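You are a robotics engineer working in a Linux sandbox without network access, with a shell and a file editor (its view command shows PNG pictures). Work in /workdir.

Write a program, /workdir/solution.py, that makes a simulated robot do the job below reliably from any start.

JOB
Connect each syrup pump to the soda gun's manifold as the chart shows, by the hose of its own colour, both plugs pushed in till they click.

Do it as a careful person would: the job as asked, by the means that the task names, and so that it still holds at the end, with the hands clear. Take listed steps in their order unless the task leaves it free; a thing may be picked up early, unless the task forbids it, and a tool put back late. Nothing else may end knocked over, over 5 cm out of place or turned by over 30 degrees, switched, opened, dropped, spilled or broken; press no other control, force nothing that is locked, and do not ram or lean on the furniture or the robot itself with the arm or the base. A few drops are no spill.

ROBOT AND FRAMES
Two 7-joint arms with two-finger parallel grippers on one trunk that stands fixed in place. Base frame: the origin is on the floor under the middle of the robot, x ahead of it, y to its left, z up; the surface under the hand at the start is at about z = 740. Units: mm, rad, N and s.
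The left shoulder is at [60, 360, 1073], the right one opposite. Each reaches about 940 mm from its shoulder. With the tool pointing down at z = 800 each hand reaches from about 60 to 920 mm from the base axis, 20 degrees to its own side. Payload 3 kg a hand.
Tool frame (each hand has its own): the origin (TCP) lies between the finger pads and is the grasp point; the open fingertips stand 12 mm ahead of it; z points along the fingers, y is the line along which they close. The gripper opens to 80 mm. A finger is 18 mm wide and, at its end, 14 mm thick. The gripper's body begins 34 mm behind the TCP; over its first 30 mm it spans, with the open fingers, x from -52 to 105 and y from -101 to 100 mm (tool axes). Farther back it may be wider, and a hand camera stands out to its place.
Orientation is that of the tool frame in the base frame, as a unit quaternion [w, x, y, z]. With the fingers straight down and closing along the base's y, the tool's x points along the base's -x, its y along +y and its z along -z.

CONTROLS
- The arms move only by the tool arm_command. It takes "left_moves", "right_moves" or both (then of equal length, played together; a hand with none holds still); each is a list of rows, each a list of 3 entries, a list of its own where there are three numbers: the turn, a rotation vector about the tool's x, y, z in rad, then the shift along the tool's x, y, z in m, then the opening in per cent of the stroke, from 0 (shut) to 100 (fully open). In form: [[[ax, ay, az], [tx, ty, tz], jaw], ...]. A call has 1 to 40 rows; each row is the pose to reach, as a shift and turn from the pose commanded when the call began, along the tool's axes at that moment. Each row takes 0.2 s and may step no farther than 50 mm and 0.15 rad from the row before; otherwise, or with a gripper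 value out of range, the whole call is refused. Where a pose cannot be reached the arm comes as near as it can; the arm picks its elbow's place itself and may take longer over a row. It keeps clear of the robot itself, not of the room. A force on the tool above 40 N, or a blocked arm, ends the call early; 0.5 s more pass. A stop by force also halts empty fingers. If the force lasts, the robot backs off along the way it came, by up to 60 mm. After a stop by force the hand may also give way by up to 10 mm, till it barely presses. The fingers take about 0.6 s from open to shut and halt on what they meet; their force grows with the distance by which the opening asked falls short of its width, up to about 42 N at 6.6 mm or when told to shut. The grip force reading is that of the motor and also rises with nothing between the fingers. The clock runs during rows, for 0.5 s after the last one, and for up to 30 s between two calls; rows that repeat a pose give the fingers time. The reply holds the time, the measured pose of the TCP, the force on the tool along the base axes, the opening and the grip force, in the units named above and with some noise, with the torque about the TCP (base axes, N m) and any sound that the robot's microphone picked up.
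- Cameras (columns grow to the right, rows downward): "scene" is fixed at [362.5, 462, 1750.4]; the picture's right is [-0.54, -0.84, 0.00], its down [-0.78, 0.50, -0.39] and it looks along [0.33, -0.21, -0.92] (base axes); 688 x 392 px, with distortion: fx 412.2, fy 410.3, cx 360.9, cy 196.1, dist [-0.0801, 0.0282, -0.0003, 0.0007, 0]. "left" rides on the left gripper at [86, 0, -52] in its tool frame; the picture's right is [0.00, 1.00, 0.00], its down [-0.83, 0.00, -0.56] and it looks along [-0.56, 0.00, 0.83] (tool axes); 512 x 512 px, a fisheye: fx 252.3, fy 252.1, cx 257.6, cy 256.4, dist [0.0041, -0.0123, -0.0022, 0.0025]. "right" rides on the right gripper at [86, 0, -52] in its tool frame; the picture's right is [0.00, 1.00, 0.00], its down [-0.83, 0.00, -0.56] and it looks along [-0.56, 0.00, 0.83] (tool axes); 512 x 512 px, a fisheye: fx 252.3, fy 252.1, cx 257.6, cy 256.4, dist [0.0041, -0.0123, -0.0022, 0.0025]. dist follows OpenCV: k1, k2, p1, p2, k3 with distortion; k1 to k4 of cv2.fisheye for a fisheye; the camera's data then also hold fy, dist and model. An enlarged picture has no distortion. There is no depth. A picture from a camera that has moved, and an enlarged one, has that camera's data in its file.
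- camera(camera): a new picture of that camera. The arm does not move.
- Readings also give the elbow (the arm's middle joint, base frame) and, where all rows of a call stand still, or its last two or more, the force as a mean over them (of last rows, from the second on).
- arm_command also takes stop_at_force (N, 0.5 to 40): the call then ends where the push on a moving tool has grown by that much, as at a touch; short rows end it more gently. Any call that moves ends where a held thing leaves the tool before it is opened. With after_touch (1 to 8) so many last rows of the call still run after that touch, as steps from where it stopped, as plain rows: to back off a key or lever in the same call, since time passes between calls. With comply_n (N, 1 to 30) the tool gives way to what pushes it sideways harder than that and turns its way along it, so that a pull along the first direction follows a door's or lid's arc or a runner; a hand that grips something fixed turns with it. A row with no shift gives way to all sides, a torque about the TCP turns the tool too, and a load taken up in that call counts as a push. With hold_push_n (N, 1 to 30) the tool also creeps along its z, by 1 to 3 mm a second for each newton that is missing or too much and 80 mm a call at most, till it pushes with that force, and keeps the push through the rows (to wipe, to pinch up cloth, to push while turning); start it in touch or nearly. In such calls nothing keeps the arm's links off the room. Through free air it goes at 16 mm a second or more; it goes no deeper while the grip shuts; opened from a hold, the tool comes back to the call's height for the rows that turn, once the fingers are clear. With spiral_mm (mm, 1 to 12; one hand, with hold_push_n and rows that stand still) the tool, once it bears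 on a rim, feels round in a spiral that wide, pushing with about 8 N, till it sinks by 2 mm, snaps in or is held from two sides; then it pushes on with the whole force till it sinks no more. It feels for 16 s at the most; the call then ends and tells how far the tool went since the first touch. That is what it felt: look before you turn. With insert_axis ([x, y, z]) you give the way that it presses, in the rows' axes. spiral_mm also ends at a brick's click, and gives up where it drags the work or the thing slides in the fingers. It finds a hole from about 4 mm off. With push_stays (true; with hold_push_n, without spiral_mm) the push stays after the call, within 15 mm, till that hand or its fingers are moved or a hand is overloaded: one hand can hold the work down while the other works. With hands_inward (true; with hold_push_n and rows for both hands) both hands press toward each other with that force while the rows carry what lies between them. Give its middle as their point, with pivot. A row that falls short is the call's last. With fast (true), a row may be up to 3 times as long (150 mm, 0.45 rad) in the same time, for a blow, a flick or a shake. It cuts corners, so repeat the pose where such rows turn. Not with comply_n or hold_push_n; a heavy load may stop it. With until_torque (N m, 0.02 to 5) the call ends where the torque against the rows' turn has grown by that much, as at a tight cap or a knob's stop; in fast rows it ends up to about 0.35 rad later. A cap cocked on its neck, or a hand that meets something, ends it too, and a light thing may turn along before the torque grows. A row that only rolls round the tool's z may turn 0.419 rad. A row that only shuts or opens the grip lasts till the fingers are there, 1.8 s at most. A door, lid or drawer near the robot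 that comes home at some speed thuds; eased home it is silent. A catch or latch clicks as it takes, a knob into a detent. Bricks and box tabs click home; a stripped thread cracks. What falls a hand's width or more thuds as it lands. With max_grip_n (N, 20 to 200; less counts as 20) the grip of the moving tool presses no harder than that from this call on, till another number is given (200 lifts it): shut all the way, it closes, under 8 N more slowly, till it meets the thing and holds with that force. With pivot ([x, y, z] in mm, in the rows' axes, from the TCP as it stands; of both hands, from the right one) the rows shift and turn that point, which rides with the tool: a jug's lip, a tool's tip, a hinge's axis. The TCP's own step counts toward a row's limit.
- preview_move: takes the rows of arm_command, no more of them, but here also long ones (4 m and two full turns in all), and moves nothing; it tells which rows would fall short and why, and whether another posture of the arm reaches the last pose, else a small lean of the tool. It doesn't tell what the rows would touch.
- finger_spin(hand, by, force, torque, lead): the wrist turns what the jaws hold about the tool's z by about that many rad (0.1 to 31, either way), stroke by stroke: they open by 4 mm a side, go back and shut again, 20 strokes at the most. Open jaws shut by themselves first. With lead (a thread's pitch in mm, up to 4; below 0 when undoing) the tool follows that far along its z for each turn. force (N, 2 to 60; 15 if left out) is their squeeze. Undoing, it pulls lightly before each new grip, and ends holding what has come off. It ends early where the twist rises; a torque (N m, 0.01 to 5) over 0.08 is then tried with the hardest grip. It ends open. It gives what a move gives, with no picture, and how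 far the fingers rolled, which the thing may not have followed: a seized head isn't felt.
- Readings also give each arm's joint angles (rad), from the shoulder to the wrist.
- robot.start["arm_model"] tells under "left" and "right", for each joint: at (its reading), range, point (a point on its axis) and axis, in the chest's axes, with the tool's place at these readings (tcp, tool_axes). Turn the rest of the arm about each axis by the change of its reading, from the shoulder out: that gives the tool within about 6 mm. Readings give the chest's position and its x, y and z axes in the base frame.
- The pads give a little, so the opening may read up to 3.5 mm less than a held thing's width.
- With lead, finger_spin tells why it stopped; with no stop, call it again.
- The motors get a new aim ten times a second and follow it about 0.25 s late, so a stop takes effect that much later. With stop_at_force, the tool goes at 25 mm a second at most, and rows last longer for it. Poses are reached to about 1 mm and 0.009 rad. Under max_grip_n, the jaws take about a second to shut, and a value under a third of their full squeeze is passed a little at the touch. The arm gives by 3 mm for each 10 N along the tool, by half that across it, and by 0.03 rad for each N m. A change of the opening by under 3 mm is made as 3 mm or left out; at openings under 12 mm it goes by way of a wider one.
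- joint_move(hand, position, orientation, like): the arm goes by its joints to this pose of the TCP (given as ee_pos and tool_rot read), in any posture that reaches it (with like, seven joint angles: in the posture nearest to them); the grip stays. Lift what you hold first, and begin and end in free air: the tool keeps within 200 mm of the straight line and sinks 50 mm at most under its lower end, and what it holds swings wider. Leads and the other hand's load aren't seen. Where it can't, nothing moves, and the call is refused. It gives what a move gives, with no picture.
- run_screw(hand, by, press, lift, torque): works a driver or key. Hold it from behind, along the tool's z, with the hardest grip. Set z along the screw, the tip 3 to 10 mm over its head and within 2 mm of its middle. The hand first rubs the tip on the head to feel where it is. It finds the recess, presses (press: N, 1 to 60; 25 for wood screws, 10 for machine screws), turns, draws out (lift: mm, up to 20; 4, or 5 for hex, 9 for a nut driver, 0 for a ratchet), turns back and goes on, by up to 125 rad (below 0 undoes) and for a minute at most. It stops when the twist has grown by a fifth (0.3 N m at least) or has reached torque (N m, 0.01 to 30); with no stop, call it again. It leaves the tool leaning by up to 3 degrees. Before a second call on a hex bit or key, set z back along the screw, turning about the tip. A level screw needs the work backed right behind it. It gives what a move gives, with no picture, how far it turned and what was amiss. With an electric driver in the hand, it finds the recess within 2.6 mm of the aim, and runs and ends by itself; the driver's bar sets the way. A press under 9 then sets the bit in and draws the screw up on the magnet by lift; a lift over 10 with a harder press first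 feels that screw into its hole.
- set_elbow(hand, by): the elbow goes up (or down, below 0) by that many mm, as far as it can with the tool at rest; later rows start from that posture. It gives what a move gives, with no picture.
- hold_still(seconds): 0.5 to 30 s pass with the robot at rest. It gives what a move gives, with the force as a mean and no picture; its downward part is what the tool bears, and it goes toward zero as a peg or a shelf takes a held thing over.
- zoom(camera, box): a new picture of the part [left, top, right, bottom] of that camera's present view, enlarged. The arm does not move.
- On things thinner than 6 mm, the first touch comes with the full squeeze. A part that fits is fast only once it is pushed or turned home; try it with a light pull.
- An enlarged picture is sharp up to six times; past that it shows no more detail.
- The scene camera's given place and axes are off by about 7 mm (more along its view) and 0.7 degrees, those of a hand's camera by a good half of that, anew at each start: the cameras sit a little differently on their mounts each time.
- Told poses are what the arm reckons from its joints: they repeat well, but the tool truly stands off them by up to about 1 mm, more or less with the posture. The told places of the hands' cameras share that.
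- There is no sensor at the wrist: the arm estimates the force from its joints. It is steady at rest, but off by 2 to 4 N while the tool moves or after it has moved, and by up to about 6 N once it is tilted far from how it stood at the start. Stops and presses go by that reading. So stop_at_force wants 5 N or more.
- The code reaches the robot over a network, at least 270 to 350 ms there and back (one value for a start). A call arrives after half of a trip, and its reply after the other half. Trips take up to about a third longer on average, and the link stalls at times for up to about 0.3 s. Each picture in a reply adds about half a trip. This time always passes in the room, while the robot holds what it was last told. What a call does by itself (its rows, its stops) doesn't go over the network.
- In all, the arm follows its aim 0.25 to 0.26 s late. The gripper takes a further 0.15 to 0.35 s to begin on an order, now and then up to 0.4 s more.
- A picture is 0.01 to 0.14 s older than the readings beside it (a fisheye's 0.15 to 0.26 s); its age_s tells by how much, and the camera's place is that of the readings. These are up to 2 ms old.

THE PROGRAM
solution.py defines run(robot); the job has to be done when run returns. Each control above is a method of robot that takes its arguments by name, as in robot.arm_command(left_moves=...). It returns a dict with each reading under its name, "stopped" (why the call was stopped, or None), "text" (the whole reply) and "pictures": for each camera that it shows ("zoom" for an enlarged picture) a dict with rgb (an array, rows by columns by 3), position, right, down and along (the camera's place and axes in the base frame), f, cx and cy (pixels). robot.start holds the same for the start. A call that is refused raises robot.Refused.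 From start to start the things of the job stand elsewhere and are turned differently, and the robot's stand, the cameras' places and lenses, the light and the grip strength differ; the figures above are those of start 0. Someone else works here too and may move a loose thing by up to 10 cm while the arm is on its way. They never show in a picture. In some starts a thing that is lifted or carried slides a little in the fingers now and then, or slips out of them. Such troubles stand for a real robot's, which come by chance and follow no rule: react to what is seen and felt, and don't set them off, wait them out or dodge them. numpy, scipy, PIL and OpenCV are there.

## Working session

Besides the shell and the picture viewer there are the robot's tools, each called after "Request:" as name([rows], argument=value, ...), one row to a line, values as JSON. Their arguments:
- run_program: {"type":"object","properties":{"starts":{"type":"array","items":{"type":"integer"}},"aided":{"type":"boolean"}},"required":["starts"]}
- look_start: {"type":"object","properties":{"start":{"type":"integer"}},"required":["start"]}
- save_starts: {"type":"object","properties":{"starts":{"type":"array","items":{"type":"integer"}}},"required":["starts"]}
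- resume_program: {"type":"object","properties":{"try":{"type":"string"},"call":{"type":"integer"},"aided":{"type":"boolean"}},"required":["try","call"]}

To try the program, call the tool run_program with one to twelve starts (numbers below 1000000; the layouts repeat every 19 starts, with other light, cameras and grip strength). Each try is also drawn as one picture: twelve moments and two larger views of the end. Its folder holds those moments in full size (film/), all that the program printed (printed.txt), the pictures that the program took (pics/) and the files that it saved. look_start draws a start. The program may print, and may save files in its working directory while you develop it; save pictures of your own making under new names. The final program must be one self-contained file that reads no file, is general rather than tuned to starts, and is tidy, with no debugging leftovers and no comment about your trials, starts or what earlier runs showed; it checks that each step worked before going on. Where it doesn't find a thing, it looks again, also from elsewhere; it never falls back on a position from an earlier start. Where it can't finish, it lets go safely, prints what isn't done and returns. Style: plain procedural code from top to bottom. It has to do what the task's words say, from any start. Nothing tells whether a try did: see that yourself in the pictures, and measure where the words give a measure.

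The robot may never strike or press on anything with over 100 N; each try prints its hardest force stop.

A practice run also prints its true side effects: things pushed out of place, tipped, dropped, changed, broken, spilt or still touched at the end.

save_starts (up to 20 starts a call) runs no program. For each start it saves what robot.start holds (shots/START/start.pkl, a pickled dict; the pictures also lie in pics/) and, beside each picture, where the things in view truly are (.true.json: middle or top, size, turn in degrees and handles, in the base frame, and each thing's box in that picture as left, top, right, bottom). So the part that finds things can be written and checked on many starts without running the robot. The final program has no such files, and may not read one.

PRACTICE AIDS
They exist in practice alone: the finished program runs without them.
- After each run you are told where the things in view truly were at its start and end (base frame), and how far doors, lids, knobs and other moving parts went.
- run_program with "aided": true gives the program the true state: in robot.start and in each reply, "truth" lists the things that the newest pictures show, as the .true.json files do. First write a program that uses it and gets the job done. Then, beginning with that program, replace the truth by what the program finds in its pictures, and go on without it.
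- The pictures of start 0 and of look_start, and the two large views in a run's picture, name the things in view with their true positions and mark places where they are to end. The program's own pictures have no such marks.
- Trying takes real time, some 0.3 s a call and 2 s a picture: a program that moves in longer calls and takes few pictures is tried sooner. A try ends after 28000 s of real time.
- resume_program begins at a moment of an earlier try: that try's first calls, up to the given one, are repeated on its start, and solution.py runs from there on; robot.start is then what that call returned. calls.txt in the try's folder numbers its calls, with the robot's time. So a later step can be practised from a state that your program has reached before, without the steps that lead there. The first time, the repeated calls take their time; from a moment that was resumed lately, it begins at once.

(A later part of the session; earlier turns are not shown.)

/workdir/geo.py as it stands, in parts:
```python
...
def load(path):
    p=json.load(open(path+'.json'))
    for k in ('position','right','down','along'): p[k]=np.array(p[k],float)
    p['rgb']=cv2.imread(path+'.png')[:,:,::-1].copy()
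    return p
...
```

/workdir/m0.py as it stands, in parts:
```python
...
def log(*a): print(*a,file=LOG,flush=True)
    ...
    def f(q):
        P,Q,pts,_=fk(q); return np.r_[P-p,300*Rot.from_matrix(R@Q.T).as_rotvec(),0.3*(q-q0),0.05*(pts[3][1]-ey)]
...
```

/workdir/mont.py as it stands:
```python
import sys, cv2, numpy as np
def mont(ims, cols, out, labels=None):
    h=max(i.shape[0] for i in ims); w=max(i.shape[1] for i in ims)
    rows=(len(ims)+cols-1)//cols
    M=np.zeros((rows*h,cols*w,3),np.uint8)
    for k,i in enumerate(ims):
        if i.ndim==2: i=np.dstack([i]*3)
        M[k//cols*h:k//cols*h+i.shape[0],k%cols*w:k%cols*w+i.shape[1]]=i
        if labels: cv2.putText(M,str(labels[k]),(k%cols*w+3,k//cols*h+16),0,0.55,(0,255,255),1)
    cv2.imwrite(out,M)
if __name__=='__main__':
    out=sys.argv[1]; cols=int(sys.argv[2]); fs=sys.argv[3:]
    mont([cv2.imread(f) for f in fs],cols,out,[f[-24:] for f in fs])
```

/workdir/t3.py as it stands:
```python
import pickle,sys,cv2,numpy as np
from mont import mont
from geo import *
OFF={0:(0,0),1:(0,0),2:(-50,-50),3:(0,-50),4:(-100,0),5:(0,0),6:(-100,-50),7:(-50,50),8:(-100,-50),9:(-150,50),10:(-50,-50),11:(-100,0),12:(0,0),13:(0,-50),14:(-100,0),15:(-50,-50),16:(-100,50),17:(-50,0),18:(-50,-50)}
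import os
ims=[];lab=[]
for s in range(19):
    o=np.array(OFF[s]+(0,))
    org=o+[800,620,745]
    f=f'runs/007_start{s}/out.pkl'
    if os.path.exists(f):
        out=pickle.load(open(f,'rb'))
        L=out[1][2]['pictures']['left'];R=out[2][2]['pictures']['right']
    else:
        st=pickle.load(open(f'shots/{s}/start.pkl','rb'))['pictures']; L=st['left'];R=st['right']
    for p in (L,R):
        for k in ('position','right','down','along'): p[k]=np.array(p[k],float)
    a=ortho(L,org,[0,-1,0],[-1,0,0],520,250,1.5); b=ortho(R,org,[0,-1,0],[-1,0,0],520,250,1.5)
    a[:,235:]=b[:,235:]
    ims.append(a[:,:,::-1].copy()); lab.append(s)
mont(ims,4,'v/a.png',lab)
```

View /workdir/v/a.png

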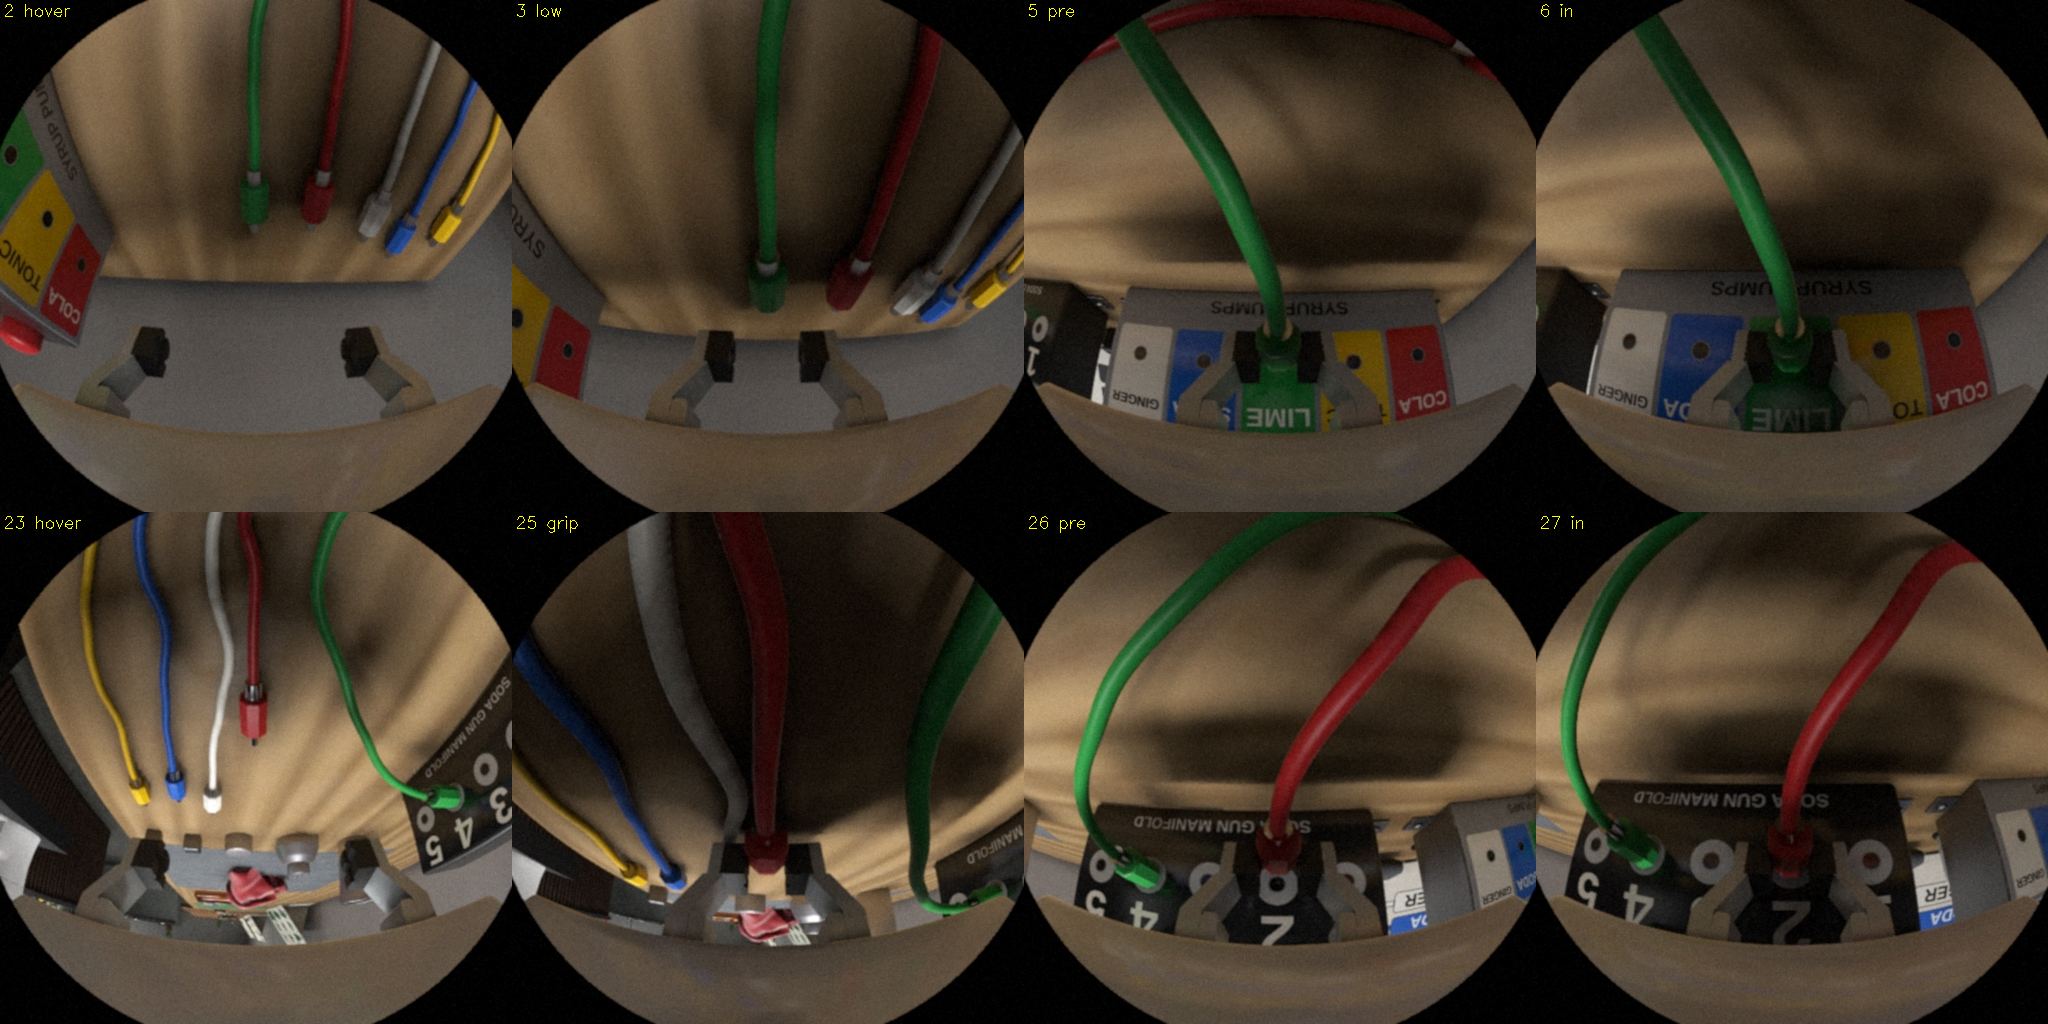

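```bash
cd /workdir; cat > p1.py <<'E'
import numpy as np, cv2
from scipy.spatial.transform import Rotation as Rot
from scipy.optimize import least_squares
TABLE=740.
def view_of(reply,name='left'):
    pic=reply['pictures'][name]
    return dict(rgb=np.asarray(pic['rgb']),at=np.array(pic['position'],float),axes=np.array([pic['right'],pic['down'],pic['along']],float),
                lens=(pic['f'],pic.get('fy',pic['f']),pic['cx'],pic['cy']),dist=np.array(pic['dist'],float))
def corrected(view,mount):
    return dict(view,at=view['at']+mount[:3]@view['axes'],axes=Rot.from_rotvec(mount[3:]).as_matrix()@view['axes'])
def project(view,P):
    c=(np.asarray(P,float)-view['at'])@view['axes'].T
    r=np.hypot(c[...,0],c[...,1]); th=np.minimum(np.arctan2(r,c[...,2]),1.3); k=view['dist']; t2=th*th
    s=th*(1+t2*(k[0]+t2*(k[1]+t2*(k[2]+t2*k[3]))))/np.maximum(r,1e-9)
    fx,fy,cx,cy=view['lens']
    return np.stack([cx+fx*s*c[...,0],cy+fy*s*c[...,1]],-1)
def sample(view,P):
    uv=project(view,P).astype(np.float32)
    return cv2.remap(view['rgb'].astype(np.float32),uv[...,0],uv[...,1],cv2.INTER_LINEAR)
def face_grid(x,ys,zs):
    Y,Z=np.meshgrid(ys,zs); return np.stack([np.full(Y.shape,x),Y,Z],-1)
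def hole_response(img,res):
    v=np.log(img.max(-1)+12)
    n=int(np.ceil(10/res)); g=np.arange(-n,n+1)*res; a,b=np.meshgrid(g,g); r=np.hypot(a,b)
    mean=lambda k:cv2.filter2D(v,-1,(k/k.sum()).astype(np.float32))
    ring=np.clip((r-5.5)/res+.5,0,1)*np.clip((9.5-r)/res+.5,0,1)
    arcs=[mean(ring*(m)) for m in (a>=abs(b),-a>=abs(b),b>=abs(a),-b>=abs(a))]
    disc=mean(np.clip((4.0-r)/res+.5,0,1))
    return np.min(arcs,0)-disc, np.mean(arcs,0)-disc
def find_rows(views):
    ys=np.arange(-200,760,2.); zs=np.arange(TABLE+20,TABLE+80,2.); xs=np.arange(540,900,5.)
    best=np.zeros((len(ys),)); arg=np.zeros((len(ys),3))
    for x in xs:
        G=face_grid(x,ys,zs)
        resp=np.mean([np.clip(cv2.dilate(hole_response(sample(v,G),2.)[0],np.ones((3,3))),0,.5) for v in views],0)
        for pitch in range(36,50,2):
            five=np.sort([np.roll(resp,k*pitch//2,1) for k in range(-2,3)],0)
            s=five.mean(0)/2+five[0]/2
            s=cv2.GaussianBlur(s,(0,0),1); top=s.max(0); better=top>best
            best[better]=top[better]; arg[better]=np.c_[np.full(len(ys),x),zs[s.argmax(0)],np.full(len(ys),pitch)][better]
    rows=[]
    for _ in range(3):
        j=best.argmax(); x,z,pitch=arg[j]
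        rows.append((best[j],x,ys[j],z,pitch)); best[abs(ys-ys[j])<200]=0
    return rows
E
cat > t8.py <<'E'
from p1 import *
import pickle,time
from t3 import OFF
for s in range(19):
    st=pickle.load(open(f'shots/{s}/start.pkl','rb')); t=time.time()
    rows=find_rows([view_of(st,'left'),view_of(st,'right')])
    print(s,[(round(a,2),x-OFF[s][0],y-OFF[s][1],z,p) for a,x,y,z,p in np.array(rows).tolist()],round(time.time()-t,1))
E
sed -i 's/^import os$/import os\nif __name__!="__main__": range=lambda n:[]/; s/^mont(ims/if ims: mont(ims/' t3.py; python3 t8.py
```

```text
0 [(0.22, 795.0, 144.0, 778.0, 42.0), (0.14, 760.0, 418.0, 798.0, 42.0), (0.04, 885.0, -68.0, 818.0, 40.0)] 0.8
1 [(0.18, 785.0, 130.0, 780.0, 40.0), (0.17, 785.0, 418.0, 778.0, 44.0), (0.04, 695.0, 664.0, 818.0, 36.0)] 0.8
2 [(0.2, 780.0, 132.0, 790.0, 40.0), (0.19, 785.0, 420.0, 782.0, 44.0), (0.04, 915.0, -108.0, 818.0, 46.0)] 0.8
3 [(0.22, 800.0, 136.0, 768.0, 42.0), (0.16, 735.0, 420.0, 818.0, 40.0), (0.04, 570.0, -64.0, 760.0, 38.0)] 0.8
4 [(0.17, 780.0, 420.0, 792.0, 44.0), (0.16, 785.0, 136.0, 784.0, 42.0), (0.03, 875.0, -120.0, 818.0, 42.0)] 0.9
5 [(0.25, 780.0, 136.0, 790.0, 40.0), (0.2, 780.0, 422.0, 788.0, 44.0), (0.04, 565.0, -90.0, 784.0, 38.0)] 0.8
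6 [(0.18, 775.0, 426.0, 792.0, 44.0), (0.13, 925.0, 210.0, 760.0, 36.0), (0.04, 930.0, -14.0, 760.0, 44.0)] 0.8
7 [(0.15, 780.0, 416.0, 786.0, 44.0), (0.11, 785.0, 132.0, 782.0, 40.0), (0.03, 600.0, -250.0, 808.0, 36.0)] 0.8
8 [(0.22, 745.0, 420.0, 818.0, 40.0), (0.14, 775.0, 132.0, 788.0, 40.0), (0.04, 885.0, -102.0, 818.0, 46.0)] 0.9
9 [(0.34, 785.0, 134.0, 782.0, 40.0), (0.25, 750.0, 378.0, 818.0, 40.0), (0.05, 820.0, 578.0, 818.0, 44.0)] 0.9
10 [(0.18, 775.0, 420.0, 794.0, 44.0), (0.1, 695.0, 190.0, 818.0, 36.0), (0.04, 945.0, -16.0, 788.0, 44.0)] 0.8
11 [(0.19, 760.0, 426.0, 806.0, 42.0), (0.18, 815.0, 146.0, 760.0, 44.0), (0.04, 900.0, -116.0, 818.0, 44.0)] 0.8
12 [(0.23, 795.0, 140.0, 782.0, 42.0), (0.18, 815.0, 412.0, 760.0, 48.0), (0.04, 765.0, 714.0, 818.0, 48.0)] 0.8
13 [(0.22, 810.0, 152.0, 760.0, 44.0), (0.15, 755.0, 386.0, 812.0, 42.0), (0.04, 810.0, 784.0, 818.0, 36.0)] 0.8
14 [(0.28, 770.0, 134.0, 796.0, 40.0), (0.25, 775.0, 416.0, 790.0, 44.0), (0.06, 810.0, 742.0, 818.0, 38.0)] 0.8
15 [(0.24, 775.0, 136.0, 786.0, 40.0), (0.2, 750.0, 386.0, 808.0, 40.0), (0.04, 640.0, -150.0, 818.0, 38.0)] 0.8
16 [(0.24, 750.0, 154.0, 818.0, 36.0), (0.24, 780.0, 418.0, 792.0, 44.0), (0.07, 985.0, -176.0, 818.0, 36.0)] 0.8
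17 [(0.15, 740.0, 428.0, 818.0, 40.0), (0.12, 805.0, 120.0, 760.0, 42.0), (0.02, 790.0, 662.0, 818.0, 36.0)] 0.8
18 [(0.21, 740.0, 420.0, 818.0, 40.0), (0.21, 740.0, 122.0, 818.0, 36.0), (0.04, 640.0, -102.0, 760.0, 36.0)] 0.9
```

```bash
cd /workdir; sed -i 's/zs=np.arange(TABLE+20,TABLE+80,2.)/zs=np.arange(TABLE+42,TABLE+59,2.)/' p1.py; python3 t8.py; python3 - <<'E'
import pickle
o=pickle.load(open('runs/007_start4/out.pkl','rb'))
p=o[1][2]['pictures']['left']; print({k:v for k,v in p.items() if k!='rgb'}); print(o[1][2].keys())
p=o[5][2]['pictures']; print({k:v for k,v in p['zoom'].items() if k!='rgb'})
E
```

```text
0 [(0.23, 790.0, 140.0, 782.0, 42.0), (0.14, 760.0, 418.0, 798.0, 42.0), (0.03, 830.0, 714.0, 798.0, 48.0)] 0.4
1 [(0.2, 780.0, 128.0, 782.0, 40.0), (0.17, 780.0, 418.0, 782.0, 46.0), (0.03, 720.0, 676.0, 798.0, 40.0)] 0.4
2 [(0.21, 785.0, 136.0, 782.0, 40.0), (0.19, 785.0, 420.0, 782.0, 44.0), (0.04, 895.0, -82.0, 798.0, 36.0)] 0.4
3 [(0.23, 780.0, 132.0, 782.0, 40.0), (0.14, 780.0, 416.0, 786.0, 44.0), (0.04, 600.0, -72.0, 798.0, 38.0)] 0.4
4 [(0.22, 785.0, 136.0, 782.0, 42.0), (0.12, 775.0, 420.0, 798.0, 42.0), (0.03, 850.0, 758.0, 798.0, 40.0)] 0.3
5 [(0.24, 775.0, 134.0, 798.0, 40.0), (0.14, 780.0, 422.0, 786.0, 44.0), (0.05, 560.0, -124.0, 798.0, 36.0)] 0.4
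6 [(0.17, 780.0, 136.0, 782.0, 40.0), (0.16, 770.0, 426.0, 798.0, 44.0), (0.04, 930.0, -82.0, 798.0, 36.0)] 0.4
7 [(0.16, 785.0, 132.0, 782.0, 40.0), (0.13, 775.0, 414.0, 790.0, 44.0), (0.04, 905.0, -250.0, 782.0, 46.0)] 0.4
8 [(0.19, 785.0, 416.0, 782.0, 46.0), (0.15, 780.0, 130.0, 784.0, 40.0), (0.04, 820.0, -102.0, 798.0, 46.0)] 0.4
9 [(0.39, 785.0, 134.0, 782.0, 40.0), (0.15, 790.0, 422.0, 782.0, 44.0), (0.05, 900.0, -150.0, 782.0, 40.0)] 0.3
10 [(0.16, 780.0, 420.0, 792.0, 44.0), (0.11, 910.0, 200.0, 782.0, 38.0), (0.04, 740.0, 622.0, 798.0, 46.0)] 0.3
11 [(0.19, 795.0, 136.0, 782.0, 42.0), (0.18, 775.0, 422.0, 790.0, 44.0), (0.05, 880.0, 676.0, 798.0, 40.0)] 0.3
12 [(0.23, 785.0, 138.0, 790.0, 40.0), (0.16, 775.0, 414.0, 794.0, 44.0), (0.04, 845.0, -200.0, 798.0, 44.0)] 0.4
13 [(0.21, 785.0, 136.0, 782.0, 42.0), (0.13, 780.0, 424.0, 788.0, 44.0), (0.03, 840.0, 778.0, 798.0, 36.0)] 0.4
14 [(0.26, 775.0, 134.0, 790.0, 40.0), (0.24, 775.0, 416.0, 790.0, 44.0), (0.06, 835.0, -200.0, 798.0, 44.0)] 0.4
15 [(0.28, 765.0, 132.0, 798.0, 38.0), (0.2, 780.0, 424.0, 782.0, 44.0), (0.03, 910.0, -102.0, 782.0, 42.0)] 0.5
16 [(0.24, 785.0, 132.0, 790.0, 40.0), (0.22, 775.0, 418.0, 798.0, 44.0), (0.03, 645.0, 620.0, 798.0, 46.0)] 0.4
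17 [(0.14, 780.0, 426.0, 782.0, 44.0), (0.13, 780.0, 140.0, 782.0, 40.0), (0.04, 925.0, -116.0, 798.0, 44.0)] 0.5
18 [(0.17, 785.0, 418.0, 782.0, 44.0), (0.16, 760.0, 128.0, 798.0, 38.0), (0.05, 625.0, -72.0, 782.0, 44.0)] 0.5
{'position': array([ 489.8,  428.7, 1054.1]), 'right': array([-2.0e-04,  1.0e+00, -1.3e-03]), 'down': array([9.690e-01, 5.000e-04, 2.472e-01]), 'along': array([ 0.2472, -0.0013, -0.969 ]), 'f': 252.3, 'cx': 257.6, 'cy': 256.4, 'fy': 252.1, 'dist': array([ 0.0041, -0.0123, -0.0022,  0.0025]), 'model': 'fisheye', 'age_s': 0.244}
dict_keys(['stopped', 'text', 'taken', 'truth', 'pictures'])
{'position': array([ 465.5,  398.7, 1068.7]), 'right': array([-0.0011,  1.    ,  0.0038]), 'down': array([ 0.5139, -0.0027,  0.8578]), 'along': array([ 0.8578,  0.0029, -0.5139]), 'f': 496.0, 'cx': 302.3, 'cy': 246.1, 'age_s': 0.236}
```

```bash
cd /workdir; cat >> p1.py <<'E'
def row_points(row):
    x,y,z,pitch=row
    return np.array([[x,y+k*pitch,z] for k in (2,1,0,-1,-2)])
def peak(a):
    i,j=np.unravel_index(np.argmax(a[1:-1,1:-1]),(a.shape[0]-2,a.shape[1]-2)); i+=1; j+=1
    sub=lambda l,m,r:np.clip((l-r)/min(2*(l-2*m+r),-1e-9),-1,1)
    return i+sub(*a[i-1:i+2,j]),j+sub(*a[i,j-1:j+2])
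def spot_holes(view,row,reach):
    g=np.arange(-reach-10,reach+10.1,.5); found=[]
    P=row_points(row)
    maps=[hole_response(sample(view,face_grid(p[0],p[1]+g,p[2]+g)),.5) for p in P]
    total=sum(np.clip(m[0],0,.6) for m in maps)[20:-20,20:-20]
    i,j=np.clip(np.array(np.unravel_index(total.argmax(),total.shape))+20,6,len(g)-7)
    for k,(p,(low,mean)) in enumerate(zip(P,maps)):
        a,b=peak(mean[i-6:i+7,j-6:j+7]); a+=i-6; b+=j-6
        lo,me=low[int(round(a)),int(round(b))],mean[int(round(a)),int(round(b))]
        q=p+[0,g[0]+b*.5,g[0]+a*.5]; uv=project(view,q); ray=q-view['at']
        if lo>.15 and lo>.6*me and np.hypot(*(uv-view['lens'][2:]))<235 and ray[0]>.5*np.linalg.norm(ray):
            found.append((k,uv))
    return found
def adjust(sightings,rows,mount):
    start=np.r_[mount,np.ravel(rows)]
    def misfit(v):
        out=[v[:3]/6,v[3:6]/.012,(v[6:]-start[6:])/30]
        for view,r,found in sightings:
            if found:
                P=row_points(v[6+4*r:10+4*r])[[k for k,_ in found]]
                e=project(corrected(view,v[:6]),P)-[uv for _,uv in found]
                out.append((e*np.linalg.norm(P-view['at'],axis=1)[:,None]/view['lens'][0]).ravel())
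        return np.concatenate(out)
    fit=least_squares(misfit,start,loss='soft_l1',x_scale=[1,1,1,.005,.005,.005]+[1]*8)
    return fit.x[6:].reshape(2,4),fit.x[:6],fit.fun[14:]
E
cat > t9.py <<'E'
from p1 import *
import pickle,time
from t3 import OFF
np.set_printoptions(suppress=True,linewidth=200)
CAL={}
for s in (0,2,4,6,8,9,10,13,15,18):
    out=pickle.load(open(f'runs/007_start{s}/out.pkl','rb')); o=np.array(OFF[s]+(0,0))
    for hand in ('left','right'):
        V=[(t,view_of(r,h)) for t,h,r in out[1:] if h==hand and t not in('chartz',)]
        rows=np.array([[792,424,784,44],[792,131,784,40.]])+o; mount=np.zeros(6); sg=[]
        for t,v in V:
            for r in (0,1): sg.append((v,r,spot_holes(corrected(v,mount),rows[r],14)))
            rows,mount,res=adjust(sg,rows,mount)
        sg=[(v,r,spot_holes(corrected(v,mount),rows[r],4)) for v,r,_ in sg]
        rows,mount,res=adjust(sg,rows,mount); CAL[s,hand]=(rows,mount)
        print(s,hand,(rows-o).round(1).tolist(),mount[:3].round(1),np.degrees(mount[3:]).round(2),''.join(str(len(f)) for _,_,f in sg),res.std().round(2))
pickle.dump(CAL,open('cal.pkl','wb'))
E
python3 t9.py
```

```text
0 left [[780.7, 420.1, 790.4, 43.9], [780.8, 134.9, 790.2, 40.1]] [-1.2  0.4 -6.1] [ 0.43 -0.2   0.34] 50535451515050 0.18
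0 right [[779.1, 417.5, 791.4, 43.9], [779.3, 133.2, 791.1, 40.0]] [0.7 2.3 3.9] [-0.21  0.11  0.48] 04153505050515 0.16
2 left [[780.0, 421.8, 789.4, 44.0], [780.6, 136.5, 788.9, 40.1]] [0.4 3.5 4.4] [-0.09 -0.35 -0.02] 50525351515050 0.14
2 right [[780.5, 421.0, 790.8, 43.8], [780.5, 136.4, 790.4, 40.0]] [-0.9  2.4 -5. ] [-0.23 -0.24  0.21] 05153515140505 0.13
4 left [[779.1, 420.0, 788.3, 44.0], [780.0, 135.6, 787.8, 39.8]] [ -0.1  -2.5 -12.5] [-0.41 -0.02  0.24] 50535452514050 0.19
4 right [[777.7, 421.5, 791.8, 44.1], [778.6, 136.4, 791.4, 40.0]] [ 2.3 -2.3  4.6] [-0.07 -0.28  0.11] 05153515050505 0.11
6 left [[779.6, 418.6, 789.3, 43.8], [780.8, 134.5, 788.7, 39.8]] [-3.1  1.1  7.7] [0.08 0.49 0.03] 50525451515050 0.16
6 right [[777.3, 421.2, 792.0, 44.1], [778.4, 136.4, 791.2, 40.0]] [-0.5  1.9 -3.1] [ 0.28 -0.08  0.06] 05153515040505 0.1
8 left [[779.7, 419.2, 789.7, 44.0], [779.4, 133.5, 789.6, 40.3]] [2.9 1.2 2.7] [ 0.24  0.09 -0.35] 50525351515050 0.16
8 right [[777.3, 418.8, 791.7, 44.4], [779.0, 133.3, 790.8, 40.1]] [2.  3.5 0.8] [ 0.32 -0.37 -0.13] 05153515040505 0.19
9 left [[779.9, 421.6, 789.8, 43.9], [781.4, 136.1, 788.7, 40.0]] [-1.  -3.1 -0.6] [0.22 0.03 0.5 ] 50535451515050 0.23
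9 right [[780.6, 420.9, 791.7, 44.2], [781.0, 135.5, 791.5, 40.0]] [ 0.  -0.3 -6.8] [ 0.25 -0.18 -0.17] 05153515040505 0.12
10 left [[780.4, 418.6, 790.8, 44.0], [780.2, 134.2, 791.2, 39.9]] [ 0.4 -1.6 -0. ] [ 0.08  0.09 -0.17] 50525351515050 0.14
10 right [[778.0, 419.1, 791.1, 44.2], [778.5, 134.1, 790.9, 39.9]] [ 0.7 -1.6  1.5] [ 0.17  0.   -0.07] 05153515050505 0.1
13 left [[778.9, 420.8, 789.2, 44.1], [778.6, 135.8, 789.4, 40.1]] [-2.7 -1.1  0.2] [-0.03  0.24  0.01] 50525451515050 0.17
13 right [[780.1, 419.5, 791.7, 44.3], [781.6, 134.5, 791.0, 40.0]] [2.9 2.1 4.2] [-0.   -0.2  -0.36] 05153515040505 0.11
15 left [[778.3, 419.5, 788.9, 43.9], [779.0, 135.1, 788.8, 40.0]] [-2.9  2.8 -4.1] [0.   0.   0.36] 50525451515050 0.21
15 right [[774.7, 422.4, 785.8, 44.1], [781.2, 137.2, 811.0, 39.2]] [-0.  -3.4 -2.7] [ 0.09 -0.11  0.24] 00103111000101 0.82
18 left [[778.7, 419.5, 787.7, 44.1], [779.1, 134.1, 787.5, 40.0]] [-0.2 -1.5  1.5] [ 0.12 -0.08  0.28] 50525351515050 0.25
18 right [[752.9, 417.7, 773.7, 43.2], [790.3, 141.0, 758.2, 47.1]] [  5.4 -21.1  -9.2] [-0.51  0.16 -0.19] 01123515040501 1.44
```

```bash
cd /workdir; cat > t10.py <<'E'
from p1 import *
import pickle
from t3 import OFF
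from mont import mont
np.set_printoptions(suppress=True,linewidth=200)
CAL=pickle.load(open('cal.pkl','rb'))
COL=dict(red=(0,0,255),yellow=(0,255,255),green=(0,255,0),blue=(255,80,0),white=(255,255,255))
pl=np.zeros((800,800,3),np.uint8); pl2=pl.copy()
def put(im,u,v,c,r=1): cv2.circle(im,(int(400+u*150),int(400-v*150)),r,c,-1)
ST={c:[] for c in COL}; W=[]
for s in (0,2,4,6,8,9,10,13,15,18):
    out=pickle.load(open(f'runs/007_start{s}/out.pkl','rb')); o=np.array(OFF[s]+(0,))
    for t,h,r in out[1:]:
        if t not in('survey','c5','c1') or (h=='right' and s in(15,18)): continue
        v=corrected(view_of(r,h),CAL[s,h][1])
        y0=(250,590) if h=='left' else (-70,270)
        X,Y=np.meshgrid(np.arange(470 if t=='survey' else 600,750,1.),np.arange(*y0,1.)); G=np.stack([X,Y,0*X+740],-1)+o
        ok=np.hypot(*(project(v,G)-256).transpose(2,0,1))<240
        im=cv2.GaussianBlur(sample(v,G),(0,0),1)[ok]+3
        L=np.log(im); f=np.c_[L[:,0]-L[:,1],L[:,2]-L[:,1]]; w=np.median(f,0); W.append(w)
        for a in f[::60]-w: put(pl,*a,(60,110,160),0)
        for q in r['truth']:
            if q['name'].endswith('plug') and y0[0]<q['centre'][1]-o[1]<y0[1] and q['centre'][0]-o[0]<750:
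                P=np.array(q['centre'])+[[[a,b,3] for a in(-3,0,3) for b in(-5,0,5)]]
                if np.hypot(*(project(v,P)[0,0]-256))>240: continue
                c=np.log(sample(v,P)[0].mean(0)+3); a=np.array([c[0]-c[1],c[2]-c[1]])-w
                put(pl,*a,COL[q['name'].split()[0]],3); ST[q['name'].split()[0]].append(np.r_[a,c.max()-np.median(L.max(1))])
print('wood',np.min(W,0).round(2),np.max(W,0).round(2))
for c in ST: print(c,np.percentile(ST[c],[0,5,50,95,100],axis=0).T.round(2).tolist())
cv2.line(pl,(400,0),(400,800),(70,70,70));cv2.line(pl,(0,400),(800,400),(70,70,70))
cv2.imwrite('v/a.png',pl[100:700,100:])
E
python3 t10.py
```

```text
wood [ 0.12 -0.43] [ 0.3  -0.22]
red [[0.45, 0.51, 0.99, 1.21, 1.25], [0.28, 0.29, 0.32, 0.39, 0.42], [-0.8, -0.66, 0.21, 0.53, 0.57]]
yellow [[-0.2, -0.03, 0.02, 0.03, 0.03], [-1.35, -1.33, -0.94, -0.65, -0.46], [0.27, 0.33, 0.45, 0.55, 0.57]]
green [[-1.32, -1.27, -1.11, -0.81, -0.7], [-0.51, -0.45, -0.39, -0.2, -0.13], [-1.1, -0.97, -0.02, 0.28, 0.4]]
blue [[-0.9, -0.88, -0.68, -0.44, -0.41], [0.64, 0.7, 0.9, 0.99, 1.0], [0.03, 0.16, 0.33, 0.49, 0.55]]
white [[-0.25, -0.23, -0.18, -0.16, -0.15], [0.22, 0.24, 0.26, 0.31, 0.34], [-0.27, 0.02, 0.48, 0.73, 0.76]]
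```

View /workdir/v/a.png

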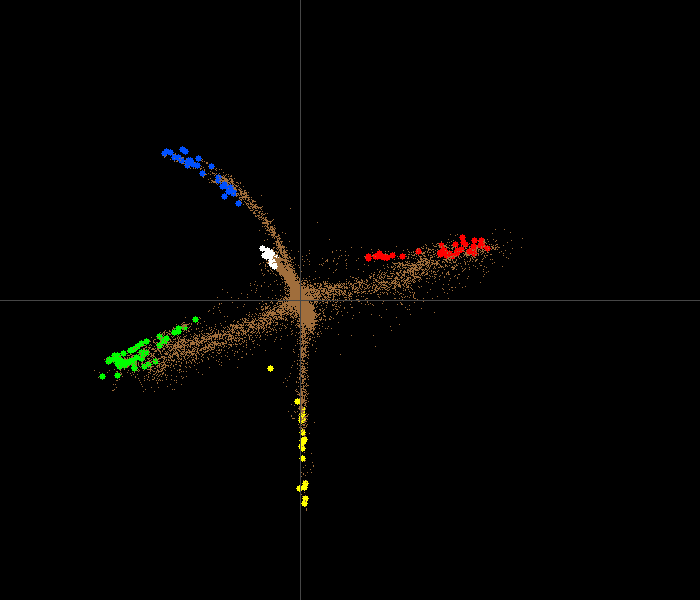

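```bash
cd /workdir; cat > p2.py <<'E'
from p1 import *
from scipy import ndimage, sparse
from scipy.sparse.csgraph import dijkstra
COLOURS=('red','yellow','green','blue','white')
PLUG_R=8.5; PLUG_HALF=14.5
def heading(yaw): return np.array([np.cos(np.radians(yaw)),np.sin(np.radians(yaw)),0.])
def ramp(v,a,b): return np.clip((v-a)/(b-a),0,1)
def chroma(img):
    L=np.log(img+3); return np.stack([L[...,0]-L[...,1],L[...,2]-L[...,1]],-1)
def paint(img,wood,res=1.):
    img=cv2.GaussianBlur(img,(0,0),.8/res)
    u,v=np.moveaxis(chroma(img)-wood,-1,0)
    out={'red':ramp(u,.15,.5),
         'yellow':ramp(-v,.2,.5)*ramp(u,-.4,-.2)*ramp(u,.35,.2),
         'green':ramp(-u,.25,.65)*ramp(v,.2,.05),
         'blue':ramp(v,.35,.6)*ramp(-u,.15,.3)}
    grey=ramp(v,.08,.2)*ramp(-u,.03,.11)
    g=img[...,1]; k=int(45/res)|1
    lift=np.log((g+3)/(cv2.medianBlur(np.clip(g,0,255).astype(np.uint8),k)+3.))
    k=int(5/res)|1
    out['white']=grey*ramp(lift,-.1,.2)*(1-cv2.dilate(out['blue'],np.ones((k,k))))
    out['grey']=grey*(1-out['blue'])
    return {c:m.astype(np.float32) for c,m in out.items()}
def plan_grid(bench,z):
    X,Y=np.meshgrid(bench['xs'],bench['ys'],indexing='ij'); return np.stack([X,Y,np.full(X.shape,z)],-1)
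def top_view(bench,views,z):
    G=plan_grid(bench,z); total=0; weight=0
    for v in views:
        w=np.exp(-np.abs(G[...,1]-v['at'][1])/8)[...,None]
        total=total+w*sample(v,G); weight=weight+w
    return (total/weight).astype(np.float32)
def measure_bench(bench,views):
    img=top_view(bench,views,TABLE); xs,ys=bench['xs'],bench['ys']; face=bench['face']
    sy=bench['sockets_y']; mid_x=(xs>face-250)&(xs<face-30); mid_y=(ys>sy[0])&(ys<sy[1])
    bench['wood']=np.median(chroma(img[mid_x][:,mid_y]).reshape(-1,2),0)
    p=paint(img,bench['wood'])
    light=np.median(np.log(img[:,mid_y,0]+3)-p['grey'][:,mid_y],1)
    step=ndimage.gaussian_filter1d(light,1.5,order=1)*(xs<face-150)
    bench['front']=xs[step.argmax()]
    step=ndimage.gaussian_filter1d(np.median(p['grey'][mid_x],0),2,order=1)*(ys>sy[1])
    bench['side']=ys[step.argmax()]
    solid=cv2.morphologyEx((p['grey']>.5).astype(np.uint8),cv2.MORPH_OPEN,cv2.getStructuringElement(cv2.MORPH_ELLIPSE,(21,21)))
    solid[:,ys>sy[0]-40]=0; solid[xs<bench['front']+3]=0
    bench['clutter']=cv2.dilate(solid,np.ones((15,15)))>0
    return img
def bar_kernel(yaw,n=26):
    a,b=np.mgrid[-n:n+1,-n:n+1]; c,s,_=heading(yaw); along=abs(a*c+b*s); across=abs(b*c-a*s)
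    body=ramp(along,14,13); side=body*ramp(across,3,4)*ramp(across,8,7); core=body*ramp(across,4,3)
    rim=ramp(along,20,19)*ramp(across,11,12)*ramp(across,16,15)
    return (.8*side/side.sum()+.2*core/core.sum()-.6*rim/rim.sum()).astype(np.float32)
def plug_candidates(mask,bench,count):
    yaws=np.arange(0,180,10)
    resp=np.array([cv2.filter2D(mask,-1,bar_kernel(y)) for y in yaws]); best=resp.max(0); out=[]
    for _ in range(count):
        i,j=np.unravel_index(best.argmax(),best.shape)
        out.append(dict(at=np.array([bench['xs'][i],bench['ys'][j],TABLE+PLUG_R]),yaw=float(yaws[resp[:,i,j].argmax()]),score=float(best[i,j])))
        best[max(i-30,0):i+31,max(j-30,0):j+31]=-1
    return out
def cell(bench,P):
    P=np.asarray(P)
    return (np.clip(np.round(P[...,0]-bench['xs'][0]).astype(int),0,len(bench['xs'])-1),
            np.clip(np.round(P[...,1]-bench['ys'][0]).astype(int),0,len(bench['ys'])-1))
def trace(bench,own,others,a,b):
    own=cv2.GaussianBlur(own,(0,0),1.5)
    cost=(1+(1-own)*np.where(others>.4,4,30))[::2,::2]; n,m=cost.shape; idx=np.arange(n*m).reshape(n,m)
    src,dst,w=[],[],[]
    for di,dj in ((0,1),(1,0),(1,1),(1,-1)):
        p=idx[:n-di,max(0,-dj):m-max(0,dj)].ravel(); q=p+di*m+dj
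        src.append(p); dst.append(q); w.append((cost.flat[p]+cost.flat[q])*np.hypot(di,dj))
    graph=sparse.csr_matrix((np.concatenate(w),(np.concatenate(src),np.concatenate(dst))),shape=(n*m,n*m))
    first,last=[idx[tuple(k//2 for k in cell(bench,p))] for p in (a,b)]
    _,back=dijkstra(graph,directed=False,indices=last,return_predecessors=True)
    chain=[first]
    while chain[-1]!=last: chain.append(back[chain[-1]])
    i,j=np.divmod(chain,m)
    return ndimage.uniform_filter1d(np.c_[bench['xs'][2*i],bench['ys'][2*j]],5,axis=0,mode='nearest')
def prism(radius,start,end,sides=8):
    t=(np.arange(sides)+.5)*2*np.pi/sides; r=radius/np.cos(np.pi/sides)
    return np.array([[x,r*np.cos(a),r*np.sin(a)] for x in (start,end) for a in t])
def fit_plug(view,wood,colour,plug,reach=10,turns=(-12,-8,-4,0,4,8,12)):
    res=.5; g=np.arange(-50,50.1,res); A,B=np.meshgrid(g,g,indexing='ij'); n=len(g); at=plug['at']
    mask=paint(sample(view,at+np.stack([A,B,0*A],-1)),wood,res)[colour]
    def outline(points,yaw):
        P=at+Rot.from_euler('z',yaw,degrees=True).apply(points); eye=view['at']
        P=eye+(P-eye)*((at[2]-eye[2])/(P[:,2]-eye[2]))[:,None]
        hull=cv2.convexHull(np.round((P-at+50)[:,1::-1]/res*16).astype(np.int32))
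        return cv2.fillConvexPoly(np.zeros((n,n),np.uint8),hull,1,shift=4)
    k=int(reach/res); scores=[]
    for turn in turns:
        yaw=plug['yaw']+turn
        body=outline(prism(PLUG_R,-PLUG_HALF,PLUG_HALF),yaw); metal=outline(prism(5,-25,-PLUG_HALF),yaw)|outline(prism(4,PLUG_HALF,28),yaw)
        rim=cv2.dilate(body,cv2.getStructuringElement(cv2.MORPH_ELLIPSE,(13,13)))-body
        body=body*(1-metal)
        if colour=='white': rim=rim*(1-metal)
        kernel=((body*1.-rim)/body.sum()).astype(np.float32)
        scores.append(cv2.matchTemplate(mask,kernel[k:-k,k:-k],cv2.TM_CCORR))
    tops=np.array([s.max() for s in scores]); t=int(tops.argmax()); i,j=peak(scores[t])
    weight=np.clip(tops-tops[t]+.02,0,None)
    return dict(plug,at=at+[(i-k)*res,(j-k)*res,0],yaw=plug['yaw']+float(weight@turns/weight.sum()),score=float(tops[t]))
def read_table(bench,views):
    xs,ys=bench['xs'],bench['ys']
    inside=((xs>bench['front']-2)&(xs<bench['face']+25))[:,None]&(ys<bench['side']-1)[None]&~bench['clutter']
    for lo,hi in bench['boxes']: inside[np.ix_(xs>bench['face']-2,(ys>lo-8)&(ys<hi+8))]=False
    low={c:m*inside for c,m in paint(top_view(bench,views,TABLE+4),bench['wood']).items()}
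    high={c:m*inside for c,m in paint(top_view(bench,views,TABLE+PLUG_R),bench['wood']).items()}
    hoses={}
    for c in COLOURS:
        others=np.max([low[o] for o in COLOURS if o!=c],0)
        plugs=sorted(plug_candidates(high[c],bench,2),key=lambda p:-p['at'][1])
        path=trace(bench,low[c],others,plugs[0]['at'],plugs[1]['at'])
        for k,p in enumerate(plugs):
            run=path if k==0 else path[::-1]
            if (p['at'][:2]-run[min(20,len(run)-1)])@heading(p['yaw'])[:2]<0: p['yaw']-=180
            plugs[k]=fit_plug(min(views,key=lambda v:abs(v['at'][1]-p['at'][1])),bench['wood'],c,p)
        at=cell(bench,path[18:-18])
        hoses[c]=dict(plugs=plugs,path=path,covered={o:int(((low[o][at]>.5)&(low[c][at]<.3)).sum()) for o in COLOURS if o!=c},gap=int((low[c][at]<.3).sum()))
    return hoses,low
E
cat > t11.py <<'E'
from p2 import *
import pickle,time
from t3 import OFF
from mont import mont
np.set_printoptions(suppress=True,linewidth=200)
CAL=pickle.load(open('cal.pkl','rb'))
COL=dict(red=(0,0,255),yellow=(0,255,255),green=(0,255,0),blue=(255,80,0),white=(255,255,255))
ims=[]
for s in (0,2,4,6,8,9,10,13):
    out=pickle.load(open(f'runs/007_start{s}/out.pkl','rb')); o=np.array(OFF[s]+(0,))
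    views=[corrected(view_of(r,h),CAL[s,h][1]) for t,h,r in out[1:3]]
    T=[q for t,h,r in out[1:3] for q in r['truth']]
    rows=CAL[s,'left'][0]; face=rows[:,0].mean()
    bench=dict(face=face,xs=np.round(face)+np.arange(-400,40.),ys=np.arange(round(rows[1,1])-320,round(rows[0,1])+240.),sockets_y=(rows[1,1]-80,rows[0,1]+88),boxes=[(r[1]-2.55*r[3],r[1]+2.55*r[3]) for r in rows])
    t=time.time(); img=measure_bench(bench,views); H,low=read_table(bench,views)
    vis=np.zeros(img.shape)
    for c in COLOURS: vis+=low[c][...,None]*COL[c]
    vis[bench['clutter']]=90; vis=vis.clip(0,255).astype(np.uint8).transpose(1,0,2).copy()
    E=[]
    for c in COLOURS:
        cv2.polylines(vis,[np.array(cell(bench,H[c]['path'])).T.astype(np.int32)],False,(120,0,120))
        for p in H[c]['plugs']:
            q=min([q for q in T if q['name']==c+' hose plug'],key=lambda q:np.linalg.norm(q['centre']-p['at']))
            e=p['at']-q['centre']; h=heading(p['yaw']); E.append([e@h,e[0]*h[1]-e[1]*h[0],(p['yaw']-q['yaw']-90+180)%360-180,p['score']])
            cv2.arrowedLine(vis,tuple(map(int,cell(bench,p['at']))),tuple(map(int,cell(bench,p['at']+25*h))),(255,0,255),1)
    print(s,bench['front']-o[0],bench['side']-o[1],{c:({k:v for k,v in H[c]['covered'].items() if v},H[c]['gap']) for c in COLOURS if H[c]['gap']},round(time.time()-t,1)); print(np.array(E).T.round(1))
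    ims.append(vis.transpose(1,0,2)[::-1,::-1].copy())
mont([cv2.resize(i,None,fx=.75,fy=.75,interpolation=cv2.INTER_AREA) for i in ims],3,'v/a.png')
E
python3 t11.py
```

```text
0 446.0 610.0 {'yellow': ({'blue': 30}, 31)} 2.1
[[ -1.1   0.8  -0.3  -0.9  -0.5   0.4  -0.6  -0.2  -1.2 -39.9]
 [  1.5   0.1   1.3   0.6   1.2  -0.4   1.3   0.1   1.8  -5. ]
 [  0.4   0.4  -0.4  -2.   -0.5  -1.8   0.1  -2.2  -0.1   6.3]
 [  0.9   0.9   0.9   0.7   0.8   0.8   0.9   0.9   0.9   0.4]]
2 445.0 611.0 {'white': ({'red': 5, 'green': 14}, 23)} 2.1
[[ 0.5 -2.9  0.  -2.3 -0.2 -2.5 -0.7 -2.5 -0.4 -1. ]
 [-0.4 -0.7  0.5 -0.4 -0.9 -0.5  0.6  0.   0.8 -1.4]
 [-1.1  0.1 -1.   0.5  0.4  0.8 -0.5  0.2  0.3  0.7]
 [ 0.9  0.8  0.9  0.9  0.8  0.9  0.9  0.9  0.9  0.8]]
4 444.0 611.0 {'red': ({'green': 27}, 32), 'green': ({'red': 62, 'yellow': 2}, 72)} 2.0
[[-1.4 -1.1 -2.  -1.3 -1.8 -2.  -2.6 -2.  -1.5 -1.7]
 [-0.2 -0.6 -1.4  0.9 -1.1  0.9 -1.1  0.6 -1.   0.8]
 [-1.9 -0.1  1.   0.1 -0.4 -0.1  0.4  0.3 -1.9 -0.9]
 [ 0.8  0.9  0.9  0.9  0.8  0.9  0.9  0.9  0.8  0.9]]
6 443.0 607.0 {} 2.2
[[-3.  -2.1 -3.2 -1.7 -3.  -2.  -3.3 -1.7 -2.8 -1.4]
 [-0.2  0.4  0.6  1.6 -0.4  0.3  0.7  1.8  0.4  1.1]
 [-0.2  1.3  0.8  1.4  0.7  0.3 -1.8 -1.2  0.  -0.7]
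 [ 0.9  0.9  0.9  0.9  0.9  0.8  0.9  0.8  0.9  0.9]]
8 443.0 609.0 {} 2.4
[[-1.6  1.1 -1.1  1.8 -1.3  0.8 -2.5  1.7 -1.8  2.3]
 [ 0.6  0.8 -0.5  0.9  0.4  0.4 -0.1  0.6 -0.1 -0.3]
 [ 0.3  0.8  0.  -1.2  1.1  1.2 -0.4 -1.1  1.3  1.2]
 [ 0.9  0.8  0.9  0.9  0.8  0.8  0.9  0.8  0.9  0.9]]
9 446.0 611.0 {'red': ({'blue': 24}, 26), 'green': ({'white': 6}, 8)} 2.2
[[-0.1 -0.4  0.6 -1.1 -0.5 -1.5 -0.1  0.  -0.6 -0.2]
 [ 0.2 -1.1 -0.1 -0.8  0.6 -1.9  0.1 -1.5  0.7 -2.4]
 [ 0.5 -1.  -0.3  0.7 -0.2  0.8  1.  -0.1 -1.6  0.6]
 [ 0.9  0.9  0.9  0.9  0.9  0.8  0.9  0.9  0.8  0.9]]
10 445.0 608.0 {'red': ({'green': 39, 'white': 5}, 49)} 2.0
[[  -2.8    0.7   -2.9    0.8   -2.     0.4   -3.6   -0.2   -3.2  197.8]
 [   0.4    0.7   -0.2    2.     0.5    0.6    0.8    0.9   -0.1   10.8]
 [  -0.    -0.8   -1.2    0.2   -3.     1.2    0.    -2.3    0.  -175. ]
 [   0.9    0.9    0.9    0.9    0.8    0.8    0.9    0.8    0.9    0.4]]
13 444.0 610.0 {'red': ({'white': 10}, 13)} 2.1
[[-0.7 -0.2 -0.7 -0.3 -0.5  0.2 -1.  -0.1 -0.7  1.2]
 [-0.5 -2.3 -1.4 -1.9 -0.7 -2.5 -1.1 -1.9 -0.7 -1.6]
 [ 0.5 -0.9 -1.1 -1.   1.5 -0.8  1.6 -2.1  0.3  1.1]
 [ 0.9  0.9  0.9  0.9  0.9  0.8  0.9  0.9  0.9  0.8]]
```

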